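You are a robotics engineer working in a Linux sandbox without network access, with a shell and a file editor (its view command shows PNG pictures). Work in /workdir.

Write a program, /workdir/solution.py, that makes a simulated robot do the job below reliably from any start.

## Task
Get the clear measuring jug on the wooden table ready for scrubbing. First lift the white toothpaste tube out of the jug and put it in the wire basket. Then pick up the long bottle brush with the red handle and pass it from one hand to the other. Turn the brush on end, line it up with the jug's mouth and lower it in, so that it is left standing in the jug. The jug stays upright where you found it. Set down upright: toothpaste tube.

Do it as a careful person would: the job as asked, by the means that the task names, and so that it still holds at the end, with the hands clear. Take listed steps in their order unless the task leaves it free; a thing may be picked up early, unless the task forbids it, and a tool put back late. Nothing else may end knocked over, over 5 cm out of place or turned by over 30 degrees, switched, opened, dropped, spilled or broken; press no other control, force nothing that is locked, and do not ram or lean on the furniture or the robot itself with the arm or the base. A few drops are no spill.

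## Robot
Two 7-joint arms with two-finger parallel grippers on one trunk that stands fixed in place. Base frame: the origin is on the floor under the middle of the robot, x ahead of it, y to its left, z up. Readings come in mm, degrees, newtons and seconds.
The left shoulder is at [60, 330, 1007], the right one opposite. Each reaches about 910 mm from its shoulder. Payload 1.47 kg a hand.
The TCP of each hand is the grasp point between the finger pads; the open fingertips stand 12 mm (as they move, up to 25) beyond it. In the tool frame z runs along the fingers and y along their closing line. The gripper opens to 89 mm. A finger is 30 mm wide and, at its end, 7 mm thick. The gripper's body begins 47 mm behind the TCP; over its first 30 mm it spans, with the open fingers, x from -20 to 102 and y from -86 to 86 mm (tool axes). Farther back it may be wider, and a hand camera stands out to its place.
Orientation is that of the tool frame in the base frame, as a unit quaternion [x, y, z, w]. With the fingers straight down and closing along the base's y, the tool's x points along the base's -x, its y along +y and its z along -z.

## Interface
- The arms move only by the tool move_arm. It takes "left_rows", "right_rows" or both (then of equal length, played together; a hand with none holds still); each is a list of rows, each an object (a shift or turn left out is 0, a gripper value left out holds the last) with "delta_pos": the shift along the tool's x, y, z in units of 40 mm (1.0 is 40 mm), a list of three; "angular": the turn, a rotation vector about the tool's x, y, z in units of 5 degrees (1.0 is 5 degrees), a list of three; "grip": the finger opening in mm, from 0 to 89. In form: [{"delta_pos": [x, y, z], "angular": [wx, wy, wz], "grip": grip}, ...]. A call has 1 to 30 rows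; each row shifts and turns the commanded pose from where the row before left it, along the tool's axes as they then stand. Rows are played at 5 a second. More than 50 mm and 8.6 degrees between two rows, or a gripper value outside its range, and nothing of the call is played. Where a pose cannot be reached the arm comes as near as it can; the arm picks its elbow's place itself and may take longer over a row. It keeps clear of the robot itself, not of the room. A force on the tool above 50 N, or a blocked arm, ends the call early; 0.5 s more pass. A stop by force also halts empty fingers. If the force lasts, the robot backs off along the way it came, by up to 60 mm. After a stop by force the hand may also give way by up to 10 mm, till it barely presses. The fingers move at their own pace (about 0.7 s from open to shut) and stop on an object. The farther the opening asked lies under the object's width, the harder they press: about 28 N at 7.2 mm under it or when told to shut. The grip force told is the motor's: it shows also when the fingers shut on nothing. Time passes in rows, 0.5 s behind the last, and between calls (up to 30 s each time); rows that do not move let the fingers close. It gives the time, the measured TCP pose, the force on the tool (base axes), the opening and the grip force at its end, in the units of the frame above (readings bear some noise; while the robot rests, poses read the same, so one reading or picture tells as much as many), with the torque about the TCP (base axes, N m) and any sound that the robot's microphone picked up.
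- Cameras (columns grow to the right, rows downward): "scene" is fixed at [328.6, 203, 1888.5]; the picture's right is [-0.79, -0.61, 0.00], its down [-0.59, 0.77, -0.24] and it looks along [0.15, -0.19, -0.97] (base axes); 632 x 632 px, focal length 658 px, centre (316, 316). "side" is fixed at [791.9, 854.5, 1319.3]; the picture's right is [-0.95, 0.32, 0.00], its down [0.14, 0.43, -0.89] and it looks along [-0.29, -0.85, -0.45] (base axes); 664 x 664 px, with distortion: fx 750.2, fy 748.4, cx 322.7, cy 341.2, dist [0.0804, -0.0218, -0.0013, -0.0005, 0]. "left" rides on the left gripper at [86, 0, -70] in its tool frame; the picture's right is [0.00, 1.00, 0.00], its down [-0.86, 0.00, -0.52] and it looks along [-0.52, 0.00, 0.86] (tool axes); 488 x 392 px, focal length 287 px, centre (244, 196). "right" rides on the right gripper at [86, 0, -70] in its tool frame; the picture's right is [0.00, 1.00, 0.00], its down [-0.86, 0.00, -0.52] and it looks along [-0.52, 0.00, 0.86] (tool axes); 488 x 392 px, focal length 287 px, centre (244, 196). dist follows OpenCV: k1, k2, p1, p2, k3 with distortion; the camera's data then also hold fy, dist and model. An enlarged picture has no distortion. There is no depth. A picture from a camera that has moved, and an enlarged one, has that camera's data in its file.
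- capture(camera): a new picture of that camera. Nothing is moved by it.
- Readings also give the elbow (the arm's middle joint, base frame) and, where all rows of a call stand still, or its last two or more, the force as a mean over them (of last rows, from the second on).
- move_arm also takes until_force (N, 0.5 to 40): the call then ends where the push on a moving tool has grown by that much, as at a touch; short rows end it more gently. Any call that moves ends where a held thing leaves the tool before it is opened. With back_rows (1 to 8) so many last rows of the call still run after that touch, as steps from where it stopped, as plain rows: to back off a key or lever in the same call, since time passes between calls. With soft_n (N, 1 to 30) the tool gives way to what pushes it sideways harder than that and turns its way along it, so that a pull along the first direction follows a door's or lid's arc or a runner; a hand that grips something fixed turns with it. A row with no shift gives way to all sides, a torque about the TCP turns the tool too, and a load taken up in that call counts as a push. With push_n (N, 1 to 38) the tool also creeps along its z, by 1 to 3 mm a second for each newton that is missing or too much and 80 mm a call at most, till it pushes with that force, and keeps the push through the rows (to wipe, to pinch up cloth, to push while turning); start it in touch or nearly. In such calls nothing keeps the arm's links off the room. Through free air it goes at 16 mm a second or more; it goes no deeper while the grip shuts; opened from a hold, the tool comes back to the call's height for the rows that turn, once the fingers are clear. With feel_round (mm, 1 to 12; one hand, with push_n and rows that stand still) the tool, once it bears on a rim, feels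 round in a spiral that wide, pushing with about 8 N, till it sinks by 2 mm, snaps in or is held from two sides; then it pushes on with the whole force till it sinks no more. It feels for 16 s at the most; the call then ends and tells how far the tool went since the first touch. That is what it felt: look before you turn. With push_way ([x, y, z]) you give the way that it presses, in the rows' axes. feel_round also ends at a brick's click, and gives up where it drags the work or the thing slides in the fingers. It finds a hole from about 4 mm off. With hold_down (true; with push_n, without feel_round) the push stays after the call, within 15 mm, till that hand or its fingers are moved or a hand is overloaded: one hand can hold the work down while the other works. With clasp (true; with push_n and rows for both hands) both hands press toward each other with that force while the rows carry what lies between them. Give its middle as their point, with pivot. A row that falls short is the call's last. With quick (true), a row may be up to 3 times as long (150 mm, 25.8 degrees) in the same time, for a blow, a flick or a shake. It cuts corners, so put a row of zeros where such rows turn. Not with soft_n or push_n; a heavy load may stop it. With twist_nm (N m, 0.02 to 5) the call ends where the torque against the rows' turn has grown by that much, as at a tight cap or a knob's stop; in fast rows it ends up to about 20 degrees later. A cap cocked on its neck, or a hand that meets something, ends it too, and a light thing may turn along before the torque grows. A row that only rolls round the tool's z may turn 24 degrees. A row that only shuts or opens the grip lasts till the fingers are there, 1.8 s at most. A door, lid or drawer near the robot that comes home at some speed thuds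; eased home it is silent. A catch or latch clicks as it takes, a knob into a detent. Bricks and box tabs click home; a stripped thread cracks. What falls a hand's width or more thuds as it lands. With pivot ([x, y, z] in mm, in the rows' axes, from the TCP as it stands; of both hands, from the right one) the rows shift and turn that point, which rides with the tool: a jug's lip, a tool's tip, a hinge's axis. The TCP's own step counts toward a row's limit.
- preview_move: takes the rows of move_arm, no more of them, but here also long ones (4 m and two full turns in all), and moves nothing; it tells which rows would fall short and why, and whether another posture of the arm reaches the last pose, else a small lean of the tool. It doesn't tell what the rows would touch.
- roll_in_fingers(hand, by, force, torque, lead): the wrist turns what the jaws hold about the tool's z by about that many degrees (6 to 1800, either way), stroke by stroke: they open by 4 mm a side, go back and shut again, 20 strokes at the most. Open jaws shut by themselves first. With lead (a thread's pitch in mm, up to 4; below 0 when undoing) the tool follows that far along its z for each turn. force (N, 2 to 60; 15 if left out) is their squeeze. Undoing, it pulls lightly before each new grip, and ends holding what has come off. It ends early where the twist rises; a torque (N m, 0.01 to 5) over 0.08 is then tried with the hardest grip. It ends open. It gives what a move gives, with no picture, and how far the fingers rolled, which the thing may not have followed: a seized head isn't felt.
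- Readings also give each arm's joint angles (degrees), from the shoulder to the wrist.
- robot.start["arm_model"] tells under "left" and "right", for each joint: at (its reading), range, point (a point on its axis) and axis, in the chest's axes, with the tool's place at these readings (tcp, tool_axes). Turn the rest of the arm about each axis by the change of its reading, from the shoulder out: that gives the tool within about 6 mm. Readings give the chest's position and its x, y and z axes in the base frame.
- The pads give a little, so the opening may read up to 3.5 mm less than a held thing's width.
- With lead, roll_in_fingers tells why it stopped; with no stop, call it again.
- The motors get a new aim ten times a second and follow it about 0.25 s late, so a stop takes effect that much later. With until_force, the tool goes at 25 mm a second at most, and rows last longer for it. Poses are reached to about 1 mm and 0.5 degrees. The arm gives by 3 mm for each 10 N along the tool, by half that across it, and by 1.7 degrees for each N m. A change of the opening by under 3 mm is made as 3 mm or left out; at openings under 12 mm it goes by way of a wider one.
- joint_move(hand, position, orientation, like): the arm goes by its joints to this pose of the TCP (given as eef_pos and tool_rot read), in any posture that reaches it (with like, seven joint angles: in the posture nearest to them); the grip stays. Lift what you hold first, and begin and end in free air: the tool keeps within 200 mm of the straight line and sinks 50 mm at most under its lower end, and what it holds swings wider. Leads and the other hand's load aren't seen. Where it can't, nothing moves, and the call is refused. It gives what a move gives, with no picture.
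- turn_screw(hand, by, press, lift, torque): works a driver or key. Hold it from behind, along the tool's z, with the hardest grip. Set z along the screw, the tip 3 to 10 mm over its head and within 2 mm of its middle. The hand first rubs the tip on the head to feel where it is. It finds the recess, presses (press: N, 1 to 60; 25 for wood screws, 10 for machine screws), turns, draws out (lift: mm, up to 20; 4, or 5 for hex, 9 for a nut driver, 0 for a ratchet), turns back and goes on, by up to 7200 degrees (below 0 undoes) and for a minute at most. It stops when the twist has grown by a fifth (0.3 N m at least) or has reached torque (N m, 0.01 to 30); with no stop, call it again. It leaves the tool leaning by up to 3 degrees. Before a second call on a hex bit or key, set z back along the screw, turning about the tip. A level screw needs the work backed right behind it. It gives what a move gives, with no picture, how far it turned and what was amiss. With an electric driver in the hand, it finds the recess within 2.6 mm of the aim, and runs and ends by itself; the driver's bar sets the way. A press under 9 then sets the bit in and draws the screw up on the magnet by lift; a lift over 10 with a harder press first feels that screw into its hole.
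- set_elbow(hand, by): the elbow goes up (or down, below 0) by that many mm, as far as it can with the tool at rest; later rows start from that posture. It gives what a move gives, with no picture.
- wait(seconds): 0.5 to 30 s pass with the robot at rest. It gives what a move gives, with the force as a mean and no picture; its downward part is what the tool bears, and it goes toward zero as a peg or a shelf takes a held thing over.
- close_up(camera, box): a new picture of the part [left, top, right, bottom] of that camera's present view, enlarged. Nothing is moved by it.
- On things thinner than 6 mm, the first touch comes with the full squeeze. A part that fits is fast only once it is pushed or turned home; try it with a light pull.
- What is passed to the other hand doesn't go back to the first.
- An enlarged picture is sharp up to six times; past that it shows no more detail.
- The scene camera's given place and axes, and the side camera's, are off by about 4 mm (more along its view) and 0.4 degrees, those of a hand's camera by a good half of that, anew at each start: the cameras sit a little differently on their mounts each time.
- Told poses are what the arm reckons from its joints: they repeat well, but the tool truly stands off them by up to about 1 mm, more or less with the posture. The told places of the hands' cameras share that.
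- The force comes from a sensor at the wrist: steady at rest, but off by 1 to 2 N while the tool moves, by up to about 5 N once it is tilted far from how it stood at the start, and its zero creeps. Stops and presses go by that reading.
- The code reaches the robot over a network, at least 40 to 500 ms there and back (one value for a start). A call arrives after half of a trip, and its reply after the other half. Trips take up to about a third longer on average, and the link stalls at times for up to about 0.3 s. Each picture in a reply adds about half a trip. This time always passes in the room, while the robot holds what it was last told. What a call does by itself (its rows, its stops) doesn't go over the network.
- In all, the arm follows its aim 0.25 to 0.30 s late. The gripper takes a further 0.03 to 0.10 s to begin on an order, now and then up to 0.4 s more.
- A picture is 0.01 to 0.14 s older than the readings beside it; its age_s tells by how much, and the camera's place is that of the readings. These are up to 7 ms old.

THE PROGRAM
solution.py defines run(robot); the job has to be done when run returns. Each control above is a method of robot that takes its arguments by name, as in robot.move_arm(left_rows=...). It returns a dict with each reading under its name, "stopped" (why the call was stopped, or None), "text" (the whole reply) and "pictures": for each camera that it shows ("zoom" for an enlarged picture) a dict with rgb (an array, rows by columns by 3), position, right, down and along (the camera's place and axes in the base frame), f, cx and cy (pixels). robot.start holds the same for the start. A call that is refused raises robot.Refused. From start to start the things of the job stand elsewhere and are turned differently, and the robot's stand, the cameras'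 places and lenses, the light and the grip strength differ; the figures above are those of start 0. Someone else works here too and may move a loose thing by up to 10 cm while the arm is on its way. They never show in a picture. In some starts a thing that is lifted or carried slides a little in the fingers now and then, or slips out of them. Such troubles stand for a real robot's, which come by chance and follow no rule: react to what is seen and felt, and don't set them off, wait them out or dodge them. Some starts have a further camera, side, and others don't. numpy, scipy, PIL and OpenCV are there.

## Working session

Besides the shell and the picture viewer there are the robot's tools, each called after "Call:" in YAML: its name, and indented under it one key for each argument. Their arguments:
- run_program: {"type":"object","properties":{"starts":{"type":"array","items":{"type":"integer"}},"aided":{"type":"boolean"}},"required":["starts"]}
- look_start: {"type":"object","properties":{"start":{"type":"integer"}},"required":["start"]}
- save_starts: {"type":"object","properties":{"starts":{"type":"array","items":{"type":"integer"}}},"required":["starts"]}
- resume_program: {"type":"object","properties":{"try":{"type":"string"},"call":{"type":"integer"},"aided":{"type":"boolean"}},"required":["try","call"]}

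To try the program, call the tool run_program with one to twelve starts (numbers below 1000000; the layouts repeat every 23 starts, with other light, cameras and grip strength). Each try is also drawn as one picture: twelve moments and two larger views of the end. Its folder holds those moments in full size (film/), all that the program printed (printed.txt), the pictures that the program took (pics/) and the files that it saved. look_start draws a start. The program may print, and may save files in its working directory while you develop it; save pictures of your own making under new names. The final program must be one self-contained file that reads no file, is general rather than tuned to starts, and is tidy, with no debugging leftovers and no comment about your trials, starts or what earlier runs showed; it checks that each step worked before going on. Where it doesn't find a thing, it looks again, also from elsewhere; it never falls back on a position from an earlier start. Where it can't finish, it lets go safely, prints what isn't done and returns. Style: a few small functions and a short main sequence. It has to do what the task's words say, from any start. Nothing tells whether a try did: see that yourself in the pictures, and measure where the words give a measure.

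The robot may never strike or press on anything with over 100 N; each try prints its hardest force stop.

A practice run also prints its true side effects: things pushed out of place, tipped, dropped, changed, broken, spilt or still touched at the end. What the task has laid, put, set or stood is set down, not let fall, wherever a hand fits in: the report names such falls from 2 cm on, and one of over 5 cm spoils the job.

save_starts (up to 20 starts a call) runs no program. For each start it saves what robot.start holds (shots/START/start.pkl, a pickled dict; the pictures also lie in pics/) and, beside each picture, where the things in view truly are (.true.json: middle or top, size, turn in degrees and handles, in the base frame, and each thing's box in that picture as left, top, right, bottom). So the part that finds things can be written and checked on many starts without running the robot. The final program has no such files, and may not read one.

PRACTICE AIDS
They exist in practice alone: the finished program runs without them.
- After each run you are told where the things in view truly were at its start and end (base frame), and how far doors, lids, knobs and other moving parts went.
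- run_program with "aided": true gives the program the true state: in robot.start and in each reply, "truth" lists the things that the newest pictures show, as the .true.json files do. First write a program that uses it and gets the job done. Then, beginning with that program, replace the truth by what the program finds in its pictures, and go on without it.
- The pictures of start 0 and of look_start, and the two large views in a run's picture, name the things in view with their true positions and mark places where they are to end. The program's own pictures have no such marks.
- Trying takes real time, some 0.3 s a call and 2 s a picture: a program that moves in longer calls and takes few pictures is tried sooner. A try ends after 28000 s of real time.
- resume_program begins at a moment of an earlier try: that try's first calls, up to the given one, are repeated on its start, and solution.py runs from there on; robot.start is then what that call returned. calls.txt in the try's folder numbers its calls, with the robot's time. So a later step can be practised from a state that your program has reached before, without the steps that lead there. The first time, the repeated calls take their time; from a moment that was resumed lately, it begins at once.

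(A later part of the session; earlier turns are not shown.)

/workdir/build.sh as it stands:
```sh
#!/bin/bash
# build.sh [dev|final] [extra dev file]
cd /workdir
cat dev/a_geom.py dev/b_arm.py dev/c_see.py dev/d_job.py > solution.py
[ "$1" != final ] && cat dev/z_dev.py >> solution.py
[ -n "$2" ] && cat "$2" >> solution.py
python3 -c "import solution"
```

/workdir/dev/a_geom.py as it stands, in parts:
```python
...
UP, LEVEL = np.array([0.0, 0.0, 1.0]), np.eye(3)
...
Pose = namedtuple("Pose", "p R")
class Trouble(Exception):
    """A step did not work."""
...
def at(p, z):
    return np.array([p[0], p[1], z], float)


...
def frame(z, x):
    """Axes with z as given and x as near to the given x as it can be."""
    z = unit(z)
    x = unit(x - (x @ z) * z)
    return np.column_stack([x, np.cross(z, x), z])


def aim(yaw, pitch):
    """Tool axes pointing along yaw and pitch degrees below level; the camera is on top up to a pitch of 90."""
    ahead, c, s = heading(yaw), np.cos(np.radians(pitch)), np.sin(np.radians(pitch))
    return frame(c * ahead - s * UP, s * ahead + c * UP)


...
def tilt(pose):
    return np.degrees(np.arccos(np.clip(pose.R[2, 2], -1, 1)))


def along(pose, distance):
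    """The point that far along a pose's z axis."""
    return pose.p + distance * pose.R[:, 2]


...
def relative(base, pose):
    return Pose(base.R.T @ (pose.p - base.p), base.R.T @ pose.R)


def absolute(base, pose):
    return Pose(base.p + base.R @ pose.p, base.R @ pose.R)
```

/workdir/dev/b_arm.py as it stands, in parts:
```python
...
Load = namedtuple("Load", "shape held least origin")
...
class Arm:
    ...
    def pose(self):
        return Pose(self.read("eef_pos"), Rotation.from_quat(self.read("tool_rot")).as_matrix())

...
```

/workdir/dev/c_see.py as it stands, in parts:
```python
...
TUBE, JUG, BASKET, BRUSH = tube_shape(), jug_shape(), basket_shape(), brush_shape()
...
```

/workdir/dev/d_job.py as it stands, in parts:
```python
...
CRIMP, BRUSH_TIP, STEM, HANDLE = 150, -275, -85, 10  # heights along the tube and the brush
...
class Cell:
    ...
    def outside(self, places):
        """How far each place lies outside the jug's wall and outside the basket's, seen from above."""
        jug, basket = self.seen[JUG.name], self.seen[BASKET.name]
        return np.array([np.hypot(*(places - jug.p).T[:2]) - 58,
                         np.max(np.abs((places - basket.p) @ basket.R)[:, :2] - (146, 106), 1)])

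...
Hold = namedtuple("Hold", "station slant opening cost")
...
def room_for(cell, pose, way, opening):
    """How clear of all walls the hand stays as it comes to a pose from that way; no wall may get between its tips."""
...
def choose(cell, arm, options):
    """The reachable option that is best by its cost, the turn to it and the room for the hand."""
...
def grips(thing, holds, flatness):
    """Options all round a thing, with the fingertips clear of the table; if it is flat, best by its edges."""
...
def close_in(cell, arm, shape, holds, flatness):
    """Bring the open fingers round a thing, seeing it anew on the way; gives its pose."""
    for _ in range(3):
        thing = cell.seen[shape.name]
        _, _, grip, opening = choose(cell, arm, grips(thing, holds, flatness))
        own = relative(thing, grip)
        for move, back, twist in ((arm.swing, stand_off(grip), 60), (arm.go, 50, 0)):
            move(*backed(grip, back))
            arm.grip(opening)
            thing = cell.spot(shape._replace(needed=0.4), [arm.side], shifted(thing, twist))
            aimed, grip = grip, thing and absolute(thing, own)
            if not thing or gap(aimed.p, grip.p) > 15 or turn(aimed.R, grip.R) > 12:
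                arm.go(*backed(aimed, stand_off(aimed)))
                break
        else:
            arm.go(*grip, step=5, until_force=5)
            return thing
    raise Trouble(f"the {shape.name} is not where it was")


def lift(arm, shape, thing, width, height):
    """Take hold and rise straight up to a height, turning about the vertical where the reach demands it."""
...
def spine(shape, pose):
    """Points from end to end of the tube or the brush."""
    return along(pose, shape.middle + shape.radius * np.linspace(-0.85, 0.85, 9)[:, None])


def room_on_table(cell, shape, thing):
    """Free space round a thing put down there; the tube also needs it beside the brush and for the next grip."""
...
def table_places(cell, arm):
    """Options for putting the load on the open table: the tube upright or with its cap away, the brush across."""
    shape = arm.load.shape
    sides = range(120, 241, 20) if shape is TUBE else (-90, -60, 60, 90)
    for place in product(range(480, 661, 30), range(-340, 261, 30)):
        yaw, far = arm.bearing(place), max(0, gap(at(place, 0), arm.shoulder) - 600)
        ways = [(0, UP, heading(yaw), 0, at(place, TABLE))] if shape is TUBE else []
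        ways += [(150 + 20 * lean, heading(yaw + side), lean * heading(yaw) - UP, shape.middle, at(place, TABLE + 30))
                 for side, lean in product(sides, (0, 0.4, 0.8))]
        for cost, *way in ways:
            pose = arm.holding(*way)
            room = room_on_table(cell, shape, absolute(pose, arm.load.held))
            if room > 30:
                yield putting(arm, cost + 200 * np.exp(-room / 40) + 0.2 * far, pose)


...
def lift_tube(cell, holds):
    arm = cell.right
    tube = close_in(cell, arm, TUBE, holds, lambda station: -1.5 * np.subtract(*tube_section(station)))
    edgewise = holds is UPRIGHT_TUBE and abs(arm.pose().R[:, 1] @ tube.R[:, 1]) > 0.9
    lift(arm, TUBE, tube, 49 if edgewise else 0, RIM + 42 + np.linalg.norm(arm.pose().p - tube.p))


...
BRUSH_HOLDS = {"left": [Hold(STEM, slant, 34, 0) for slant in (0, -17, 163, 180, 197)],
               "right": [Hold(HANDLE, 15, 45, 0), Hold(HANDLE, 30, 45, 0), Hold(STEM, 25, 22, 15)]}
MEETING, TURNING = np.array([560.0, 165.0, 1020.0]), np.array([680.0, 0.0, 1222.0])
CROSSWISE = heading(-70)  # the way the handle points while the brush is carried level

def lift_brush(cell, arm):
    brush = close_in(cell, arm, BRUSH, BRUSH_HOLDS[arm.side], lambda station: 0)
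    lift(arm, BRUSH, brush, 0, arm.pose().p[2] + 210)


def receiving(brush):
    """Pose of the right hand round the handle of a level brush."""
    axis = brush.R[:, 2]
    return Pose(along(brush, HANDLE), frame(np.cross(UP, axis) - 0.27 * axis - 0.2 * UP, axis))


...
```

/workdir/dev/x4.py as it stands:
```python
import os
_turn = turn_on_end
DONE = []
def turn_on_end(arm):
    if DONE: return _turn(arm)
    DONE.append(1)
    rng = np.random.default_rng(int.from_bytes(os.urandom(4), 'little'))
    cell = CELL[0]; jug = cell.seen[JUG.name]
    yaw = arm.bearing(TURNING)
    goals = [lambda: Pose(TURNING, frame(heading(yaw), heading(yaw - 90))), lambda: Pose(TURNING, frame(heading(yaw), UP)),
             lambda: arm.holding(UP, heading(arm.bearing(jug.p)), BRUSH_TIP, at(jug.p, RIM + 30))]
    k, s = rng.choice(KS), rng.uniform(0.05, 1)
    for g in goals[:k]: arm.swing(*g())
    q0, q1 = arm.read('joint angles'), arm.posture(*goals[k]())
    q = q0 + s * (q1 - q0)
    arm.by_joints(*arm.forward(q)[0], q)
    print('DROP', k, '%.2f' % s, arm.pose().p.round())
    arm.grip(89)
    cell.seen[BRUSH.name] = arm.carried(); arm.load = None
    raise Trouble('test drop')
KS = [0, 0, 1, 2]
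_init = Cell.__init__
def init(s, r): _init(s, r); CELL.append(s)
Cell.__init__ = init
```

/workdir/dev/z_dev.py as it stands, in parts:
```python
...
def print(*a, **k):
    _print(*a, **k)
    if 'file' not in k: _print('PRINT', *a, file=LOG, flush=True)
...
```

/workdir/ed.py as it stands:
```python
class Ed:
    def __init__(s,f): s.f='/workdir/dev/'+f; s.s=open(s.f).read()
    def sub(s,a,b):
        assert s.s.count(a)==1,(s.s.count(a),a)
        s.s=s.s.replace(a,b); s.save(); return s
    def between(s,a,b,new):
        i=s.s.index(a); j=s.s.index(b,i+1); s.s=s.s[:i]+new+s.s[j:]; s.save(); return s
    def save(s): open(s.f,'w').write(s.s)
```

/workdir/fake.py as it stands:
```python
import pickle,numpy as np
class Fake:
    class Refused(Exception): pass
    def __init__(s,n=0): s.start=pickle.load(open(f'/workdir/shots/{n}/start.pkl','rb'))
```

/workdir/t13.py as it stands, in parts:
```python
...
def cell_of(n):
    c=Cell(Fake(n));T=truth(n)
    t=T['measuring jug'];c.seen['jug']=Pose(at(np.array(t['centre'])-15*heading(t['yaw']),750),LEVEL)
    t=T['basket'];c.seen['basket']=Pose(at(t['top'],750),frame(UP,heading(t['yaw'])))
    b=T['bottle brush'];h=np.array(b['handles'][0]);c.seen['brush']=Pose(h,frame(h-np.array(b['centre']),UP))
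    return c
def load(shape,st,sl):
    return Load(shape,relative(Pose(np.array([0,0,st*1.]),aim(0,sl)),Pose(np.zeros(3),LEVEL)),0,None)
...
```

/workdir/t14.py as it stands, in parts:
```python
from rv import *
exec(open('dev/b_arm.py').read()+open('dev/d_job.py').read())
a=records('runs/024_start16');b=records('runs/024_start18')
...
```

```bash
cd /workdir && ./build.sh dev && cat t13.py | head -30; cat > t20.py <<'EOF'
from t13 import *
rng=np.random.default_rng(int(sys.argv[1]))
AWK=[Hold(station, slant, 45 if station>0 else 30, 100) for station, slant in product((STEM, HANDLE), (-45,-25,0,45,135,160,180,205,225))]
res=[]
for k in range(int(sys.argv[2])):
    n=rng.integers(23);c=cell_of(n);a=c.right
    while True:
        R=aim(rng.uniform(0,360),-4.5); R=frame(R[:,2]*[1,1,0]+0.078*UP*-1*-1,UP)
        mid=np.array([rng.normal(600,90),rng.normal(180,130),770.]); t=Pose(at(mid+100*R[:,2],762),frame(R[:,2]*[1,1,0]-0.078*UP,UP))
        P=spine(BRUSH,t)
        if c.outside(P).min()>15 and P[:,0].min()>c.seen['jug'].p[0]-315 and P[:,0].max()<c.seen['jug'].p[0]+90: break
    s=''
    for step in range(3):
        try: o=choose(c,a,grips(t,BRUSH_HOLDS['right']+AWK,lambda s:0))
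        except Trouble: s+='NOGRIP';break
        if o.cost<100: s+='ok';break
        held=relative(o.pose,t);a.load=Load(BRUSH,held,0,None);s+='g'
        try: o=choose(c,a,table_places(c,a))
        except Trouble: s+='NOPLACE';break
        t=absolute(o.pose,held); t=Pose(at(t.p,762),frame(t.R[:,2]*[1,1,0]-0.078*UP,UP)); s+='p'
    res.append(s if s=='ok' else '%s(%.0f,%.0f)'%(s,mid[0],mid[1]))
print(' '.join(res))
EOF
(OMP_NUM_THREADS=1 timeout 500 python3 t20.py 1 25 & OMP_NUM_THREADS=1 timeout 500 python3 t20.py 2 25; wait) 2>&1 | tail -5
```

```text
# offline: free table places for every layout
import time,sys
exec(''.join(open(f'dev/{f}.py').read() for f in ('a_geom','b_arm','c_see','d_job')))
from fake import Fake
from util import truth
np.set_printoptions(precision=0,suppress=True,linewidth=200)
def cell_of(n):
    c=Cell(Fake(n));T=truth(n)
    t=T['measuring jug'];c.seen['jug']=Pose(at(np.array(t['centre'])-15*heading(t['yaw']),750),LEVEL)
    t=T['basket'];c.seen['basket']=Pose(at(t['top'],750),frame(UP,heading(t['yaw'])))
    b=T['bottle brush'];h=np.array(b['handles'][0]);c.seen['brush']=Pose(h,frame(h-np.array(b['centre']),UP))
    return c
def load(shape,st,sl):
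    return Load(shape,relative(Pose(np.array([0,0,st*1.]),aim(0,sl)),Pose(np.zeros(3),LEVEL)),0,None)
if __name__=='__main__':
  for n in range(23):
    try: c=cell_of(n)
    except KeyError as e: print(n,'missing',e);continue
    a=c.right;out=[]
    for l in (load(TUBE,70,28),load(TUBE,60,180),load(BRUSH,10,15)):
        a.load=l;t=time.time()
        try:
            o=choose(c,a,table_places(c,a));P=absolute(o.pose,l.held)
            out.append('%3.0f %s t%3.0f up%d %.0fs'%(o.cost,along(P,l.shape.middle)[:2],tilt(P),a.posture(*o.start) is not None,time.time()-t))
        except Trouble as e: out.append('NONE %.0fs'%(time.time()-t))
    print(n,c.seen['basket'].p[:2],' | '.join(out),flush=True)
gpok(630,11) ok ok ok gpgpgp(653,296) ok gpok(710,141) ok ok ok ok gpgpgp(577,317) ok ok gpok(538,199) ok NOGRIP(656,511) ok gpgpgp(625,157) gpgpgp(595,173) gpok(579,235) ok gpgpgp(494,201) NOGRIP(660,436) gpok(657,351)
ok gpok(676,204) ok gpgpok(676,197) NOGRIP(622,414) ok gpok(584,166) gpgpgp(599,84) ok gpok(538,296) gpok(561,89) gpok(533,174) ok NOGRIP(662,352) gpok(618,130) ok gpok(577,303) NOGRIP(579,378) ok gpok(678,157) NOGRIP(776,207) gpok(548,301) gpgpgp(572,348) gpgpgp(606,149) gpgpgp(625,52)
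```

```bash
cd /workdir && python3 - <<'EOF'
from ed import Ed
Ed('d_job.py').sub('else (-90, -60, 60, 90)','else range(-150, -29, 30)')
EOF
(OMP_NUM_THREADS=1 timeout 500 python3 t20.py 1 25 & OMP_NUM_THREADS=1 timeout 500 python3 t20.py 2 25; wait) 2>&1 | tail -5
```

```text
gpok(630,11) ok ok ok gpgpgp(653,296) ok gpgpgp(710,141) ok ok ok ok gpok(577,317) ok ok gpok(538,199) ok NOGRIP(656,511) ok gpok(625,157) gpgpgp(595,173) gpok(579,235) ok gpok(494,201) NOGRIP(660,436) gpok(657,351)
ok gpok(676,204) ok gpok(676,197) NOGRIP(622,414) ok gpok(584,166) gpok(599,84) ok gpok(538,296) gpok(561,89) gpok(533,174) ok NOGRIP(662,352) gpok(618,130) ok gpok(577,303) NOGRIP(579,378) ok gpok(678,157) NOGRIP(776,207) gpok(548,301) gpok(572,348) gpok(606,149) gpok(625,52)
```

```bash
cd /workdir && python3 - <<'EOF'
from ed import Ed
Ed('d_job.py').sub('else range(-150, -29, 30)','else (-110, -90, -70, -50)')
EOF
(OMP_NUM_THREADS=1 timeout 500 python3 t20.py 1 25 & OMP_NUM_THREADS=1 timeout 500 python3 t20.py 2 25; wait) 2>&1 | tail -5
```

```text
gpok(630,11) ok ok ok gpgpgp(653,296) ok gpgpgp(710,141) ok ok ok ok gpgpgp(577,317) ok ok gpok(538,199) ok NOGRIP(656,511) ok gpok(625,157) gpgpgp(595,173) gpok(579,235) ok gpgpgp(494,201) NOGRIP(660,436) gpok(657,351)
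ok gpok(676,204) ok gpok(676,197) NOGRIP(622,414) ok gpok(584,166) gpgpgp(599,84) ok gpok(538,296) gpok(561,89) gpok(533,174) ok NOGRIP(662,352) gpok(618,130) ok gpok(577,303) NOGRIP(579,378) ok gpok(678,157) NOGRIP(776,207) gpok(548,301) gpgpgp(572,348) gpgpgp(606,149) gpok(625,52)
```

```bash
cd /workdir && sed -e "s/s+='p'/s+='p[%.0f,%.0f y%.0f]'%(*t.p[:2],np.degrees(np.arctan2(t.R[1,2],t.R[0,2])))/" -e "s/s+='g'/s+='g(%.0f)'%np.degrees(np.arctan2(-held.R[2,2],held.R[0,2]))/" t20.py > t21.py && OMP_NUM_THREADS=1 timeout 500 python3 t21.py 1 23 | sed 's/ ok//g; s/) /)\n/g'
```

```text
g(-155)p[609,48 y-67]ok(630,11)
g(-135)p[679,-97 y-61]g(-155)p[679,-97 y-61]g(-155)p[679,-97 y-61](653,296)
g(-155)p[748,152 y-29]g(-155)p[748,152 y-29]g(-155)p[748,152 y-29](710,141)
g(-155)p[614,110 y-64]g(180)p[614,110 y-64]g(180)p[614,110 y-64](577,317)
g(0)p[657,-16 y-74]ok(538,199)
NOGRIP(656,511)
g(180)p[611,79 y-66]ok(625,157)
g(-155)p[679,-97 y-61]g(-155)p[679,-97 y-61]g(-155)p[679,-97 y-61](595,173)
g(-25)p[591,-108 y-78]ok(579,235)
g(180)p[636,47 y-69]g(180)p[636,47 y-69]g(180)p[636,47 y-69](494,201)
```

```bash
cd /workdir && python3 - <<'EOF'
from ed import Ed
d=Ed('d_job.py')
d.between('def room_on_table','def table_places','''def room_on_table(cell, shape, thing):
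    """Free space round a thing put down there, and round the hand that is to pick it up again."""
    places = spine(shape, thing)
    room = min(cell.outside(places).min(), places[:, 0].min() - cell.seen[JUG.name].p[0] + 300)
    if shape is TUBE:
        room = min(room, cdist(places[:, :2], spine(BRUSH, cell.seen[BRUSH.name])[:, :2]).min() - 15)
    if tilt(thing) > 45 and room > 30:
        p, back = along(thing, 70 if shape is TUBE else HANDLE) + 10 * UP, UP + 0.5 * thing.R[:, 2]
        room = min(room, 25 + room_for(cell, Pose(p, frame(-back, thing.R[:, 2])), back, 58))
    return room


''')
EOF
(OMP_NUM_THREADS=1 timeout 500 python3 t20.py 1 25 & OMP_NUM_THREADS=1 timeout 500 python3 t20.py 2 25; wait) 2>&1 | tail -5
```

```text
gpgpgp(630,11) ok ok ok gpgpgp(653,296) ok gpgpgp(710,141) ok ok ok ok gpgpgp(577,317) ok ok gpgpgp(538,199) ok NOGRIP(656,511) ok gpgpgp(625,157) gpgpgp(595,173) gpgpgp(579,235) ok gpgpgp(494,201) NOGRIP(660,436) gNOPLACE(657,351)
ok gpgpgp(676,204) ok gpgpgp(676,197) NOGRIP(622,414) ok gNOPLACE(584,166) gNOPLACE(599,84) ok gpgpgp(538,296) gpgpgp(561,89) gpok(533,174) ok NOGRIP(662,352) gpgpgp(618,130) ok gpgpgp(577,303) NOGRIP(579,378) ok gpgpgp(678,157) NOGRIP(776,207) gpok(548,301) gpgpgp(572,348) gpgpgp(606,149) gpgpgp(625,52)
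```

```bash
cd /workdir && python3 - <<'EOF'
from ed import Ed
Ed('d_job.py').sub('70 if shape is TUBE else HANDLE','70 if shape is TUBE else STEM')
EOF
(OMP_NUM_THREADS=1 timeout 500 python3 t21.py 1 25 & OMP_NUM_THREADS=1 timeout 500 python3 t21.py 2 25; wait) 2>&1 | sed 's/ ok//g; s/) /)\n/g' | grep -v "ok("
```

```text
g(-155)p[759,185 y-9]g(-155)p[759,185 y-9]g(-155)p[759,185 y-9](710,141)
g(-155)p[587,112 y-62]g(180)p[587,112 y-62]g(180)p[587,112 y-62](577,317)
NOGRIP(656,511)
g(180)p[581,49 y-66]g(180)p[581,49 y-66]g(180)p[581,49 y-66](625,157)
NOGRIP(660,436)
NOGRIP(622,414)
g(-155)p[587,112 y-62]g(180)p[587,112 y-62]g(180)p[587,112 y-62](599,84)
NOGRIP(662,352)
NOGRIP(579,378)
NOGRIP(776,207)
```

```bash
cd /workdir && python3 - <<'EOF'
from ed import Ed
d=Ed('d_job.py')
d.sub('seeing it anew on the way; gives its pose."""','seeing it anew on the way; gives its pose and the grip\'s cost."""')
d.sub('        _, _, grip, opening = choose(cell, arm, grips','        cost, _, grip, opening = choose(cell, arm, grips')
d.sub('            return thing\n','            return thing, cost\n')
d.sub('    tube = close_in(','    tube, _ = close_in(')
d.sub('''MEETING, TURNING =''','''MAKESHIFT = [Hold(station, slant, 45 if station == HANDLE else 30, 200)
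             for station, slant in product((STEM, HANDLE), (-45, -25, 0, 45, 135, 160, 180, 205, 225))]
MEETING, TURNING =''')
d.between('def lift_brush','def receiving','''def lift_brush(cell, arm):
    """Lift the brush; one that lies so that only a makeshift grip fits is to be laid in an open place first."""
    brush, cost = close_in(cell, arm, BRUSH, BRUSH_HOLDS[arm.side] + MAKESHIFT, lambda station: 0)
    lift(arm, BRUSH, brush, 0, arm.pose().p[2] + 210)
    if cost >= MAKESHIFT[0].cost:
        arm.load = arm.load._replace(origin=None)
        raise Trouble("the brush has to be laid down and taken anew")


''')
EOF
sed -i 's/^KS = .*/KS = [0, 1, 1, 2, 2]/' dev/x4.py; ./build.sh dev dev/x4.py
```

```text
(no output)
```

Call:
run_program:
  starts: [112,113,114,115,116,117]
  aided: true

```text
start 112: the program ran to its end; ended at 639 s after 469 calls; force stops 0; side effects: bottle brush on the floor; picture: runs/030_start112/film.png
truly, at the start (base frame, mm): toothpaste tube middle [780.0, 26.0, 836.0], turned -90.0 degrees; basket top [582.0, -309.0, 755.0], turned 15.0 degrees; bottle brush middle [612.0, 358.0, 782.0], turned 82.0 degrees; measuring jug middle [780.0, 11.0, 822.0], turned -90.0 degrees
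truly, at the end (base frame, mm): toothpaste tube middle [578.0, -313.0, 837.0], turned -86.0 degrees; basket top [582.0, -309.0, 755.0], turned 15.0 degrees; bottle brush middle [-339.0, -287.0, 31.0], turned -175.0 degrees; measuring jug middle [780.0, 11.0, 822.0], turned -90.0 degrees; wire basket middle [582.0, -309.0, 825.0], turned 15.0 degrees
truly, parts that move: navy bottle lid turns from 0 (shut) to 150 (open) degrees: -0 at the start, -0 to -0 on the way, -0 at the end; navy bottle lid turns from 0 (shut) to 150 (open) degrees: -0 at the start, -0 to -0 on the way, -0 at the end; cream bottle lid turns from 0 (shut) to 150 (open) degrees: -0 at the start, -0 to -0 on the way, -0 at the end; yellow bottle lid turns from 0 (shut) to 150 (open) degrees: -0 at the start, -0 to -0 on the way, -0 at the end
move_brush: the brush slipped out of the left hand
move_brush: the brush slipped out of the left hand
DROP 1 0.80 [ 680.    1. 1222.]
move_brush: test drop
move_brush: the brush was not found
move_brush: the brush was not found
move_brush: the brush was not found
move_brush: the brush was not found
move_brush: the brush was not found
move_brush: the brush was not found
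move_brush: the brush was not found
move_brush: the brush was not found
move_brush: the brush was not found
Not done: the brush is not standing in the jug.

start 113: the program ran to its end; ended at 185 s after 126 calls; force stops 0; side effects: none; picture: runs/030_start113/film.png
truly, at the start (base frame, mm): toothpaste tube middle [780.0, 97.0, 836.0], turned -90.0 degrees; basket top [582.0, -205.0, 755.0], turned 16.0 degrees; bottle brush middle [577.0, 353.0, 782.0], turned -135.0 degrees; measuring jug middle [780.0, 82.0, 822.0], turned -90.0 degrees; wire basket middle [582.0, -205.0, 825.0], turned 16.0 degrees
truly, at the end (base frame, mm): toothpaste tube middle [593.0, -201.0, 837.0], turned -77.0 degrees; basket top [582.0, -205.0, 755.0], turned 16.0 degrees; bottle brush middle [736.0, 102.0, 915.0], turned -57.0 degrees; measuring jug middle [745.0, 71.0, 822.0], turned -80.0 degrees; wire basket middle [582.0, -205.0, 825.0], turned 16.0 degrees
truly, parts that move: navy bottle lid turns from 0 (shut) to 150 (open) degrees: -0 at the start, -0 to -0 on the way, -0 at the end; cream bottle lid turns from 0 (shut) to 150 (open) degrees: -0 at the start, -0 to -0 on the way, -0 at the end; yellow bottle lid turns from 0 (shut) to 150 (open) degrees: -0 at the start, -0 to -0 on the way, -0 at the end; navy bottle lid turns from 0 (shut) to 150 (open) degrees: -0 at the start, -0 to -0 on the way, -0 at the end; navy bottle lid turns from 0 (shut) to 150 (open) degrees: -0 at the start, -0 to -0 on the way, -0 at the end
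DROP 2 0.94 [ 769.   95. 1217.]
move_brush: test drop
Done.

start 114: the program ran to its end; ended at 723 s after 507 calls; force stops 0; side effects: bottle brush on the floor; picture: runs/030_start114/film.png
truly, at the start (base frame, mm): toothpaste tube middle [780.0, 43.0, 836.0], turned -90.0 degrees; basket top [590.0, -290.0, 755.0], turned -58.0 degrees; bottle brush middle [694.0, 224.0, 782.0], turned -24.0 degrees; measuring jug middle [780.0, 28.0, 822.0], turned -90.0 degrees
truly, at the end (base frame, mm): toothpaste tube middle [609.0, -277.0, 837.0], turned -84.0 degrees; basket top [590.0, -290.0, 755.0], turned -58.0 degrees; bottle brush middle [321.0, 394.0, 17.0], turned 84.0 degrees; measuring jug middle [780.0, 28.0, 822.0], turned -90.0 degrees; wire basket middle [590.0, -290.0, 825.0], turned -58.0 degrees
truly, parts that move: navy bottle lid turns from 0 (shut) to 150 (open) degrees: -0 at the start, -0 to -0 on the way, -0 at the end; navy bottle lid turns from 0 (shut) to 150 (open) degrees: -0 at the start, -0 to -0 on the way, -0 at the end; cream bottle lid turns from 0 (shut) to 150 (open) degrees: -0 at the start, -0 to -0 on the way, -0 at the end; yellow bottle lid turns from 0 (shut) to 150 (open) degrees: -0 at the start, -0 to -0 on the way, -0 at the end; navy bottle lid turns from 0 (shut) to 150 (open) degrees: -0 at the start, -0 to -0 on the way, -0 at the end
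DROP 0 0.27 [ 620.   62. 1072.]
move_brush: test drop
move_brush: the brush was not found
move_brush: the brush was not found
move_brush: the brush was not found
move_brush: the brush was not found
move_brush: the brush was not found
move_brush: the brush was not found
move_brush: the brush was not found
move_brush: the brush was not found
move_brush: the brush was not found
move_brush: the brush was not found
move_brush: the brush was not found
Not done: the brush is not standing in the jug.

start 115: the program ran to its end; ended at 186 s after 119 calls; force stops 0; side effects: none; picture: runs/030_start115/film.png
truly, at the start (base frame, mm): toothpaste tube middle [730.0, 131.0, 836.0], turned -90.0 degrees; basket top [506.0, -288.0, 755.0], turned 84.0 degrees; bottle brush middle [576.0, 270.0, 782.0], turned 105.0 degrees; measuring jug middle [730.0, 116.0, 822.0], turned -90.0 degrees
truly, at the end (base frame, mm): toothpaste tube middle [550.0, -293.0, 837.0], turned -86.0 degrees; basket top [506.0, -288.0, 755.0], turned 84.0 degrees; bottle brush middle [715.0, 126.0, 915.0], turned 39.0 degrees; measuring jug middle [732.0, 117.0, 822.0], turned -85.0 degrees; wire basket middle [506.0, -288.0, 825.0], turned 84.0 degrees; yellow bottle lid middle [994.0, 326.0, 907.0], turned to -0.0 degrees (shut 0.0, open 150.0)
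truly, parts that move: navy bottle lid turns from 0 (shut) to 150 (open) degrees: -0 at the start, -0 to -0 on the way, -0 at the end; navy bottle lid turns from 0 (shut) to 150 (open) degrees: -0 at the start, -0 to -0 on the way, -0 at the end; cream bottle lid turns from 0 (shut) to 150 (open) degrees: -0 at the start, -0 to -0 on the way, -0 at the end; yellow bottle lid turns from 0 (shut) to 150 (open) degrees: -0 at the start, -0 to -0 on the way, -0 at the end; navy bottle lid turns from 0 (shut) to 150 (open) degrees: -0 at the start, -0 to -0 on the way, -0 at the end
DROP 0 0.34 [ 630.   49. 1086.]
move_brush: test drop
Done.

start 116: the program ran to its end; ended at 571 s after 395 calls; force stops 0; side effects: none; picture: runs/030_start116/film.png
truly, at the start (base frame, mm): toothpaste tube middle [680.0, -5.0, 836.0], turned -90.0 degrees; basket top [566.0, -420.0, 755.0], turned 103.0 degrees; bottle brush middle [609.0, 288.0, 782.0], turned -175.0 degrees; measuring jug middle [680.0, -20.0, 822.0], turned -90.0 degrees
truly, at the end (base frame, mm): toothpaste tube middle [591.0, -418.0, 837.0], turned -97.0 degrees; basket top [566.0, -420.0, 755.0], turned 103.0 degrees; bottle brush middle [580.0, 1.0, 861.0], turned 166.0 degrees; measuring jug middle [684.0, -21.0, 822.0], turned -91.0 degrees; wire basket middle [566.0, -420.0, 825.0], turned 103.0 degrees; navy bottle lid middle [944.0, -231.0, 922.0], turned to -0.0 degrees (shut 0.0, open 150.0)
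truly, parts that move: navy bottle lid turns from 0 (shut) to 150 (open) degrees: -0 at the start, -0 to -0 on the way, -0 at the end; navy bottle lid turns from 0 (shut) to 150 (open) degrees: -0 at the start, -0 to -0 on the way, -0 at the end; cream bottle lid turns from 0 (shut) to 150 (open) degrees: -0 at the start, -0 to -0 on the way, -0 at the end; yellow bottle lid turns from 0 (shut) to 150 (open) degrees: -0 at the start, -0 to -0 on the way, -0 at the end; navy bottle lid turns from 0 (shut) to 150 (open) degrees: -0 at the start, -0 to -0 on the way, -0 at the end
DROP 1 0.20 [ 680.    1. 1220.]
move_brush: test drop
move_brush: the brush is not where it was
move_brush: the brush is not where it was
move_brush: the brush is not where it was
move_brush: the brush is not where it was
move_brush: the brush is not where it was
move_brush: the brush is not where it was
move_brush: the brush is not where it was
move_brush: the brush is not where it was
move_brush: the brush is not where it was
move_brush: the brush is not where it was
move_brush: the brush is not where it was
Not done: the brush is not standing in the jug.

start 117: the program ran to its end; ended at 499 s after 297 calls; force stops 0; side effects: none; picture: runs/030_start117/film.png
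truly, at the start (base frame, mm): toothpaste tube middle [730.0, 119.0, 836.0], turned -90.0 degrees; basket top [536.0, -222.0, 755.0], turned -171.0 degrees; bottle brush middle [514.0, 156.0, 782.0], turned 82.0 degrees; measuring jug middle [730.0, 104.0, 822.0], turned -90.0 degrees; wire basket middle [536.0, -222.0, 825.0], turned -171.0 degrees
truly, at the end (base frame, mm): toothpaste tube middle [553.0, -219.0, 837.0], turned -74.0 degrees; basket top [536.0, -222.0, 755.0], turned -171.0 degrees; bottle brush middle [693.0, 326.0, 775.0], turned -46.0 degrees; measuring jug middle [730.0, 105.0, 822.0], turned -90.0 degrees; wire basket middle [536.0, -222.0, 825.0], turned -171.0 degrees
truly, parts that move: cream bottle lid turns from 0 (shut) to 150 (open) degrees: -0 at the start, -0 to -0 on the way, -0 at the end; yellow bottle lid turns from 0 (shut) to 150 (open) degrees: -0 at the start, -0 to -0 on the way, -0 at the end; navy bottle lid turns from 0 (shut) to 150 (open) degrees: -0 at the start, -0 to -0 on the way, -0 at the end; navy bottle lid turns from 0 (shut) to 150 (open) degrees: -0 at the start, -0 to -0 on the way, -0 at the end
DROP 2 0.44 [ 710.   53. 1220.]
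move_brush: test drop
move_brush: the right hand finds no room to take or put the thing as it is
move_brush: the right hand finds no room to take or put the thing as it is
move_brush: the right hand finds no room to take or put the thing as it is
move_brush: the right hand finds no room to take or put the thing as it is
move_brush: the right hand finds no room to take or put the thing as it is
move_brush: the right hand finds no room to take or put the thing as it is
move_brush: the right hand finds no room to take or put the thing as it is
move_brush: the right hand finds no room to take or put the thing as it is
move_brush: the right hand finds no room to take or put the thing as it is
move_brush: the right hand finds no room to take or put the thing as it is
move_brush: the right hand finds no room to take or put the thing as it is
Not done: the brush is not standing in the jug.
```

```bash
cd /workdir && ./build.sh dev
```

```text
(no output)
```

Call:
run_program:
  starts: [120,121,122,123,124,125,126,127,128,129,130,131]
  aided: true

```text
start 120: the program ran to its end; ended at 140 s after 91 calls; force stops 0; side effects: none; picture: runs/031_start120/film.png
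truly, at the start (base frame, mm): toothpaste tube middle [780.0, 96.0, 836.0], turned -90.0 degrees; basket top [595.0, -286.0, 755.0], turned 64.0 degrees; bottle brush middle [608.0, 226.0, 782.0], turned 174.0 degrees; measuring jug middle [780.0, 81.0, 822.0], turned -90.0 degrees
truly, at the end (base frame, mm): toothpaste tube middle [624.0, -301.0, 837.0], turned -88.0 degrees; basket top [595.0, -286.0, 755.0], turned 64.0 degrees; bottle brush middle [775.0, 103.0, 915.0], turned -60.0 degrees; measuring jug middle [780.0, 81.0, 822.0], turned -90.0 degrees; wire basket middle [595.0, -286.0, 825.0], turned 64.0 degrees; yellow bottle lid middle [1044.0, 291.0, 907.0], turned to -0.0 degrees (shut 0.0, open 150.0)
truly, parts that move: navy bottle lid turns from 0 (shut) to 150 (open) degrees: -0 at the start, -0 to -0 on the way, -0 at the end; navy bottle lid turns from 0 (shut) to 150 (open) degrees: -0 at the start, -0 to -0 on the way, -0 at the end; yellow bottle lid turns from 0 (shut) to 150 (open) degrees: -0 at the start, -0 to -0 on the way, -0 at the end; cream bottle lid turns from 0 (shut) to 150 (open) degrees: -0 at the start, -0 to -0 on the way, -0 at the end; navy bottle lid turns from 0 (shut) to 150 (open) degrees: -0 at the start, -0 to -0 on the way, -0 at the end
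Done.

start 121: the program ran to its end; ended at 149 s after 99 calls; force stops 0; side effects: none; picture: runs/031_start121/film.png
truly, at the start (base frame, mm): toothpaste tube middle [730.0, 108.0, 836.0], turned -90.0 degrees; basket top [582.0, -380.0, 755.0], turned 9.0 degrees; bottle brush middle [513.0, 145.0, 782.0], turned 122.0 degrees; measuring jug middle [730.0, 93.0, 822.0], turned -90.0 degrees
truly, at the end (base frame, mm): toothpaste tube middle [580.0, -381.0, 837.0], turned -92.0 degrees; basket top [582.0, -380.0, 755.0], turned 9.0 degrees; bottle brush middle [727.0, 121.0, 915.0], turned -71.0 degrees; measuring jug middle [730.0, 93.0, 822.0], turned -90.0 degrees; yellow bottle lid middle [994.0, 303.0, 907.0], turned to -0.0 degrees (shut 0.0, open 150.0)
truly, parts that move: navy bottle lid turns from 0 (shut) to 150 (open) degrees: -0 at the start, -0 to -0 on the way, -0 at the end; navy bottle lid turns from 0 (shut) to 150 (open) degrees: -0 at the start, -0 to -0 on the way, -0 at the end; cream bottle lid turns from 0 (shut) to 150 (open) degrees: -0 at the start, -0 to -0 on the way, -0 at the end; yellow bottle lid turns from 0 (shut) to 150 (open) degrees: -0 at the start, -0 to -0 on the way, -0 at the end; navy bottle lid turns from 0 (shut) to 150 (open) degrees: -0 at the start, -0 to -0 on the way, -0 at the end
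Done.

start 122: the program ran to its end; ended at 139 s after 91 calls; force stops 0; side effects: none; picture: runs/031_start122/film.png
truly, at the start (base frame, mm): toothpaste tube middle [730.0, 130.0, 836.0], turned -90.0 degrees; basket top [573.0, -114.0, 755.0], turned -178.0 degrees; bottle brush middle [569.0, 223.0, 782.0], turned -99.0 degrees; measuring jug middle [730.0, 115.0, 822.0], turned -90.0 degrees; wire basket middle [573.0, -114.0, 825.0], turned -178.0 degrees
truly, at the end (base frame, mm): toothpaste tube middle [574.0, -113.0, 837.0], turned -63.0 degrees; basket top [573.0, -114.0, 755.0], turned -178.0 degrees; bottle brush middle [726.0, 138.0, 915.0], turned -57.0 degrees; measuring jug middle [730.0, 115.0, 822.0], turned -90.0 degrees; wire basket middle [573.0, -114.0, 825.0], turned -178.0 degrees; yellow bottle lid middle [994.0, 326.0, 907.0], turned to -0.0 degrees (shut 0.0, open 150.0)
truly, parts that move: navy bottle lid turns from 0 (shut) to 150 (open) degrees: -0 at the start, -0 to -0 on the way, -0 at the end; navy bottle lid turns from 0 (shut) to 150 (open) degrees: -0 at the start, -0 to -0 on the way, -0 at the end; cream bottle lid turns from 0 (shut) to 150 (open) degrees: -0 at the start, -0 to -0 on the way, -0 at the end; yellow bottle lid turns from 0 (shut) to 150 (open) degrees: -0 at the start, -0 to -0 on the way, -0 at the end; navy bottle lid turns from 0 (shut) to 150 (open) degrees: -0 at the start, -0 to -0 on the way, -0 at the end
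Done.

start 123: the program ran to its end; ended at 868 s after 524 calls; force stops 0; side effects: toothpaste tube tipped; picture: runs/031_start123/film.png
truly, at the start (base frame, mm): toothpaste tube middle [730.0, 2.0, 836.0], turned -90.0 degrees; basket top [506.0, -266.0, 755.0], turned 94.0 degrees; bottle brush middle [475.0, 255.0, 782.0], turned -100.0 degrees; measuring jug middle [730.0, -13.0, 822.0], turned -90.0 degrees; wire basket middle [506.0, -266.0, 825.0], turned 94.0 degrees
truly, at the end (base frame, mm): toothpaste tube middle [571.0, 112.0, 761.0], turned -30.0 degrees; basket top [505.0, -266.0, 755.0], turned 94.0 degrees; bottle brush middle [475.0, 255.0, 782.0], turned -100.0 degrees; measuring jug middle [730.0, -13.0, 822.0], turned -90.0 degrees; wire basket middle [505.0, -266.0, 825.0], turned 94.0 degrees
truly, parts that move: yellow bottle lid turns from 0 (shut) to 150 (open) degrees: -0 at the start, -0 to -0 on the way, -0 at the end; navy bottle lid turns from 0 (shut) to 150 (open) degrees: -0 at the start, -0 to -0 on the way, -0 at the end; navy bottle lid turns from 0 (shut) to 150 (open) degrees: -0 at the start, -0 to -0 on the way, -0 at the end; cream bottle lid turns from 0 (shut) to 150 (open) degrees: -0 at the start, -0 to -0 on the way, -0 at the end; navy bottle lid turns from 0 (shut) to 150 (open) degrees: -0 at the start, -0 to -0 on the way, -0 at the end
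move_tube: the toothpaste tube slipped out of the right hand
move_tube: the toothpaste tube slipped out of the right hand
move_tube: the toothpaste tube slipped out of the right hand
move_tube: the toothpaste tube is not where it was
move_tube: the toothpaste tube is not where it was
move_tube: the toothpaste tube is not where it was
move_tube: the toothpaste tube is not where it was
move_tube: the toothpaste tube is not where it was
move_tube: the toothpaste tube is not where it was
move_tube: the toothpaste tube is not where it was
move_tube: the toothpaste tube is not where it was
move_tube: the toothpaste tube is not where it was
Not done: the tube is not standing in the basket, and the brush is not in the jug.

start 124: the program ran to its end; ended at 155 s after 97 calls; force stops 0; side effects: none; picture: runs/031_start124/film.png
truly, at the start (base frame, mm): toothpaste tube middle [780.0, 71.0, 836.0], turned -90.0 degrees; basket top [620.0, -336.0, 755.0], turned -107.0 degrees; bottle brush middle [620.0, 190.0, 782.0], turned 89.0 degrees; measuring jug middle [780.0, 56.0, 822.0], turned -90.0 degrees
truly, at the end (base frame, mm): toothpaste tube middle [648.0, -343.0, 837.0], turned -91.0 degrees; basket top [620.0, -336.0, 755.0], turned -107.0 degrees; bottle brush middle [773.0, 76.0, 915.0], turned -62.0 degrees; measuring jug middle [780.0, 56.0, 822.0], turned -90.0 degrees; wire basket middle [620.0, -336.0, 825.0], turned -107.0 degrees; yellow bottle lid middle [1044.0, 266.0, 907.0], turned to -0.0 degrees (shut 0.0, open 150.0)
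truly, parts that move: navy bottle lid turns from 0 (shut) to 150 (open) degrees: -0 at the start, -0 to -0 on the way, -0 at the end; cream bottle lid turns from 0 (shut) to 150 (open) degrees: -0 at the start, -0 to -0 on the way, -0 at the end; yellow bottle lid turns from 0 (shut) to 150 (open) degrees: -0 at the start, -0 to -0 on the way, -0 at the end; navy bottle lid turns from 0 (shut) to 150 (open) degrees: -0 at the start, -0 to -0 on the way, -0 at the end; navy bottle lid turns from 0 (shut) to 150 (open) degrees: -0 at the start, -0 to -0 on the way, -0 at the end
Done.

start 125: the program ran to its end; ended at 145 s after 95 calls; force stops 0; side effects: none; picture: runs/031_start125/film.png
truly, at the start (base frame, mm): toothpaste tube middle [730.0, 74.0, 836.0], turned -90.0 degrees; basket top [509.0, -226.0, 755.0], turned 82.0 degrees; bottle brush middle [466.0, 155.0, 782.0], turned -94.0 degrees; measuring jug middle [730.0, 59.0, 822.0], turned -90.0 degrees; wire basket middle [509.0, -226.0, 825.0], turned 82.0 degrees
truly, at the end (base frame, mm): toothpaste tube middle [538.0, -219.0, 837.0], turned -77.0 degrees; basket top [509.0, -226.0, 755.0], turned 82.0 degrees; bottle brush middle [728.0, 83.0, 915.0], turned -73.0 degrees; measuring jug middle [730.0, 59.0, 822.0], turned -90.0 degrees; wire basket middle [509.0, -226.0, 825.0], turned 82.0 degrees; yellow bottle lid middle [994.0, 270.0, 907.0], turned to -0.0 degrees (shut 0.0, open 150.0)
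truly, parts that move: navy bottle lid turns from 0 (shut) to 150 (open) degrees: -0 at the start, -0 to -0 on the way, -0 at the end; navy bottle lid turns from 0 (shut) to 150 (open) degrees: -0 at the start, -0 to -0 on the way, -0 at the end; yellow bottle lid turns from 0 (shut) to 150 (open) degrees: -0 at the start, -0 to -0 on the way, -0 at the end; cream bottle lid turns from 0 (shut) to 150 (open) degrees: -0 at the start, -0 to -0 on the way, -0 at the end; navy bottle lid turns from 0 (shut) to 150 (open) degrees: -0 at the start, -0 to -0 on the way, -0 at the end
Done.

start 126: the program ran to its end; ended at 159 s after 90 calls; force stops 0; side effects: none; picture: runs/031_start126/film.png
truly, at the start (base frame, mm): toothpaste tube middle [730.0, 9.0, 836.0], turned -90.0 degrees; basket top [583.0, -437.0, 755.0], turned 157.0 degrees; bottle brush middle [524.0, 228.0, 782.0], turned 48.0 degrees; measuring jug middle [730.0, -6.0, 822.0], turned -90.0 degrees
truly, at the end (base frame, mm): toothpaste tube middle [585.0, -438.0, 837.0], turned -102.0 degrees; basket top [583.0, -437.0, 755.0], turned 157.0 degrees; bottle brush middle [729.0, 14.0, 915.0], turned -66.0 degrees; measuring jug middle [730.0, -6.0, 822.0], turned -90.0 degrees; yellow bottle lid middle [994.0, 204.0, 907.0], turned to -0.0 degrees (shut 0.0, open 150.0)
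truly, parts that move: navy bottle lid turns from 0 (shut) to 150 (open) degrees: -0 at the start, -0 to -0 on the way, -0 at the end; navy bottle lid turns from 0 (shut) to 150 (open) degrees: -0 at the start, -0 to -0 on the way, -0 at the end; cream bottle lid turns from 0 (shut) to 150 (open) degrees: -0 at the start, -0 to -0 on the way, -0 at the end; yellow bottle lid turns from 0 (shut) to 150 (open) degrees: -0 at the start, -0 to -0 on the way, -0 at the end; navy bottle lid turns from 0 (shut) to 150 (open) degrees: -0 at the start, -0 to -0 on the way, -0 at the end
Done.

start 127: the program ran to its end; ended at 143 s after 101 calls; force stops 0; side effects: none; picture: runs/031_start127/film.png
truly, at the start (base frame, mm): toothpaste tube middle [730.0, 93.0, 836.0], turned -90.0 degrees; basket top [572.0, -363.0, 755.0], turned -38.0 degrees; bottle brush middle [575.0, 143.0, 782.0], turned -88.0 degrees; measuring jug middle [730.0, 78.0, 822.0], turned -90.0 degrees
truly, at the end (base frame, mm): toothpaste tube middle [572.0, -366.0, 837.0], turned -92.0 degrees; basket top [572.0, -363.0, 755.0], turned -38.0 degrees; bottle brush middle [730.0, 96.0, 915.0], turned -60.0 degrees; measuring jug middle [730.0, 78.0, 822.0], turned -90.0 degrees; yellow bottle lid middle [994.0, 289.0, 907.0], turned to -0.0 degrees (shut 0.0, open 150.0)
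truly, parts that move: navy bottle lid turns from 0 (shut) to 150 (open) degrees: -0 at the start, -0 to -0 on the way, -0 at the end; navy bottle lid turns from 0 (shut) to 150 (open) degrees: -0 at the start, -0 to -0 on the way, -0 at the end; cream bottle lid turns from 0 (shut) to 150 (open) degrees: -0 at the start, -0 to -0 on the way, -0 at the end; yellow bottle lid turns from 0 (shut) to 150 (open) degrees: -0 at the start, -0 to -0 on the way, -0 at the end; navy bottle lid turns from 0 (shut) to 150 (open) degrees: -0 at the start, -0 to -0 on the way, -0 at the end
Done.

start 128: the program ran to its end; ended at 142 s after 90 calls; force stops 0; side effects: none; picture: runs/031_start128/film.png
truly, at the start (base frame, mm): toothpaste tube middle [730.0, 185.0, 836.0], turned -90.0 degrees; basket top [535.0, -164.0, 755.0], turned -126.0 degrees; bottle brush middle [592.0, 326.0, 782.0], turned -177.0 degrees; measuring jug middle [730.0, 170.0, 822.0], turned -90.0 degrees; wire basket middle [535.0, -164.0, 825.0], turned -126.0 degrees
truly, at the end (base frame, mm): toothpaste tube middle [541.0, -174.0, 837.0], turned -72.0 degrees; basket top [535.0, -164.0, 755.0], turned -126.0 degrees; bottle brush middle [730.0, 190.0, 915.0], turned -54.0 degrees; measuring jug middle [730.0, 170.0, 822.0], turned -90.0 degrees; wire basket middle [535.0, -164.0, 825.0], turned -126.0 degrees; yellow bottle lid middle [994.0, 381.0, 907.0], turned to -0.0 degrees (shut 0.0, open 150.0)
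truly, parts that move: navy bottle lid turns from 0 (shut) to 150 (open) degrees: -0 at the start, -0 to -0 on the way, -0 at the end; navy bottle lid turns from 0 (shut) to 150 (open) degrees: -0 at the start, -0 to -0 on the way, -0 at the end; cream bottle lid turns from 0 (shut) to 150 (open) degrees: -0 at the start, -0 to -0 on the way, -0 at the end; yellow bottle lid turns from 0 (shut) to 150 (open) degrees: -0 at the start, -0 to -0 on the way, -0 at the end; navy bottle lid turns from 0 (shut) to 150 (open) degrees: -0 at the start, -0 to -0 on the way, -0 at the end
Done.

start 129: the program ran to its end; ended at 439 s after 265 calls; force stops 0; side effects: none; picture: runs/031_start129/film.png
truly, at the start (base frame, mm): toothpaste tube middle [730.0, 93.0, 836.0], turned -90.0 degrees; basket top [653.0, -263.0, 755.0], turned 93.0 degrees; bottle brush middle [560.0, 198.0, 782.0], turned 85.0 degrees; measuring jug middle [730.0, 78.0, 822.0], turned -90.0 degrees
truly, at the end (base frame, mm): toothpaste tube middle [625.0, -265.0, 837.0], turned 96.0 degrees; basket top [653.0, -264.0, 755.0], turned 93.0 degrees; bottle brush middle [720.0, 104.0, 915.0], turned -57.0 degrees; measuring jug middle [730.0, 78.0, 822.0], turned -90.0 degrees; wire basket middle [653.0, -264.0, 825.0], turned 93.0 degrees; yellow bottle lid middle [994.0, 289.0, 907.0], turned to -0.0 degrees (shut 0.0, open 150.0)
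truly, parts that move: navy bottle lid turns from 0 (shut) to 150 (open) degrees: -0 at the start, -0 to -0 on the way, -0 at the end; navy bottle lid turns from 0 (shut) to 150 (open) degrees: -0 at the start, -0 to -0 on the way, -0 at the end; cream bottle lid turns from 0 (shut) to 150 (open) degrees: -0 at the start, -0 to -0 on the way, -0 at the end; yellow bottle lid turns from 0 (shut) to 150 (open) degrees: -0 at the start, -0 to -0 on the way, -0 at the end; navy bottle lid turns from 0 (shut) to 150 (open) degrees: -0 at the start, -0 to -0 on the way, -0 at the end
move_tube: the toothpaste tube slipped out of the right hand
move_tube: the toothpaste tube slipped out of the right hand
move_tube: the toothpaste tube slipped out of the right hand
move_tube: the toothpaste tube slipped out of the right hand
Done.

start 130: the program ran to its end; ended at 144 s after 93 calls; force stops 0; side effects: none; picture: runs/031_start130/film.png
truly, at the start (base frame, mm): toothpaste tube middle [730.0, 58.0, 836.0], turned -90.0 degrees; basket top [551.0, -227.0, 755.0], turned -2.0 degrees; bottle brush middle [683.0, 281.0, 782.0], turned -10.0 degrees; measuring jug middle [730.0, 43.0, 822.0], turned -90.0 degrees; wire basket middle [551.0, -227.0, 825.0], turned -2.0 degrees
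truly, at the end (base frame, mm): toothpaste tube middle [560.0, -218.0, 837.0], turned -75.0 degrees; basket top [551.0, -227.0, 755.0], turned -2.0 degrees; bottle brush middle [720.0, 68.0, 915.0], turned -61.0 degrees; measuring jug middle [730.0, 43.0, 822.0], turned -90.0 degrees; wire basket middle [551.0, -227.0, 825.0], turned -2.0 degrees; yellow bottle lid middle [994.0, 254.0, 907.0], turned to -0.0 degrees (shut 0.0, open 150.0)
truly, parts that move: navy bottle lid turns from 0 (shut) to 150 (open) degrees: -0 at the start, -0 to -0 on the way, -0 at the end; cream bottle lid turns from 0 (shut) to 150 (open) degrees: -0 at the start, -0 to -0 on the way, -0 at the end; yellow bottle lid turns from 0 (shut) to 150 (open) degrees: -0 at the start, -0 to -0 on the way, -0 at the end; navy bottle lid turns from 0 (shut) to 150 (open) degrees: -0 at the start, -0 to -0 on the way, -0 at the end; navy bottle lid turns from 0 (shut) to 150 (open) degrees: -0 at the start, -0 to -0 on the way, -0 at the end
Done.

start 131: the program ran to its end; ended at 138 s after 91 calls; force stops 0; side effects: none; picture: runs/031_start131/film.png
truly, at the start (base frame, mm): toothpaste tube middle [730.0, 32.0, 836.0], turned -90.0 degrees; basket top [601.0, -350.0, 755.0], turned 179.0 degrees; bottle brush middle [622.0, 354.0, 782.0], turned 81.0 degrees; measuring jug middle [730.0, 17.0, 822.0], turned -90.0 degrees
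truly, at the end (base frame, mm): toothpaste tube middle [610.0, -346.0, 837.0], turned -93.0 degrees; basket top [601.0, -350.0, 755.0], turned 179.0 degrees; bottle brush middle [732.0, 42.0, 915.0], turned -64.0 degrees; measuring jug middle [730.0, 17.0, 822.0], turned -90.0 degrees; wire basket middle [601.0, -350.0, 825.0], turned 179.0 degrees; yellow bottle lid middle [994.0, 227.0, 907.0], turned to -0.0 degrees (shut 0.0, open 150.0)
truly, parts that move: navy bottle lid turns from 0 (shut) to 150 (open) degrees: -0 at the start, -0 to -0 on the way, -0 at the end; navy bottle lid turns from 0 (shut) to 150 (open) degrees: -0 at the start, -0 to -0 on the way, -0 at the end; cream bottle lid turns from 0 (shut) to 150 (open) degrees: -0 at the start, -0 to -0 on the way, -0 at the end; yellow bottle lid turns from 0 (shut) to 150 (open) degrees: -0 at the start, -0 to -0 on the way, -0 at the end; navy bottle lid turns from 0 (shut) to 150 (open) degrees: -0 at the start, -0 to -0 on the way, -0 at the end
Done.
```

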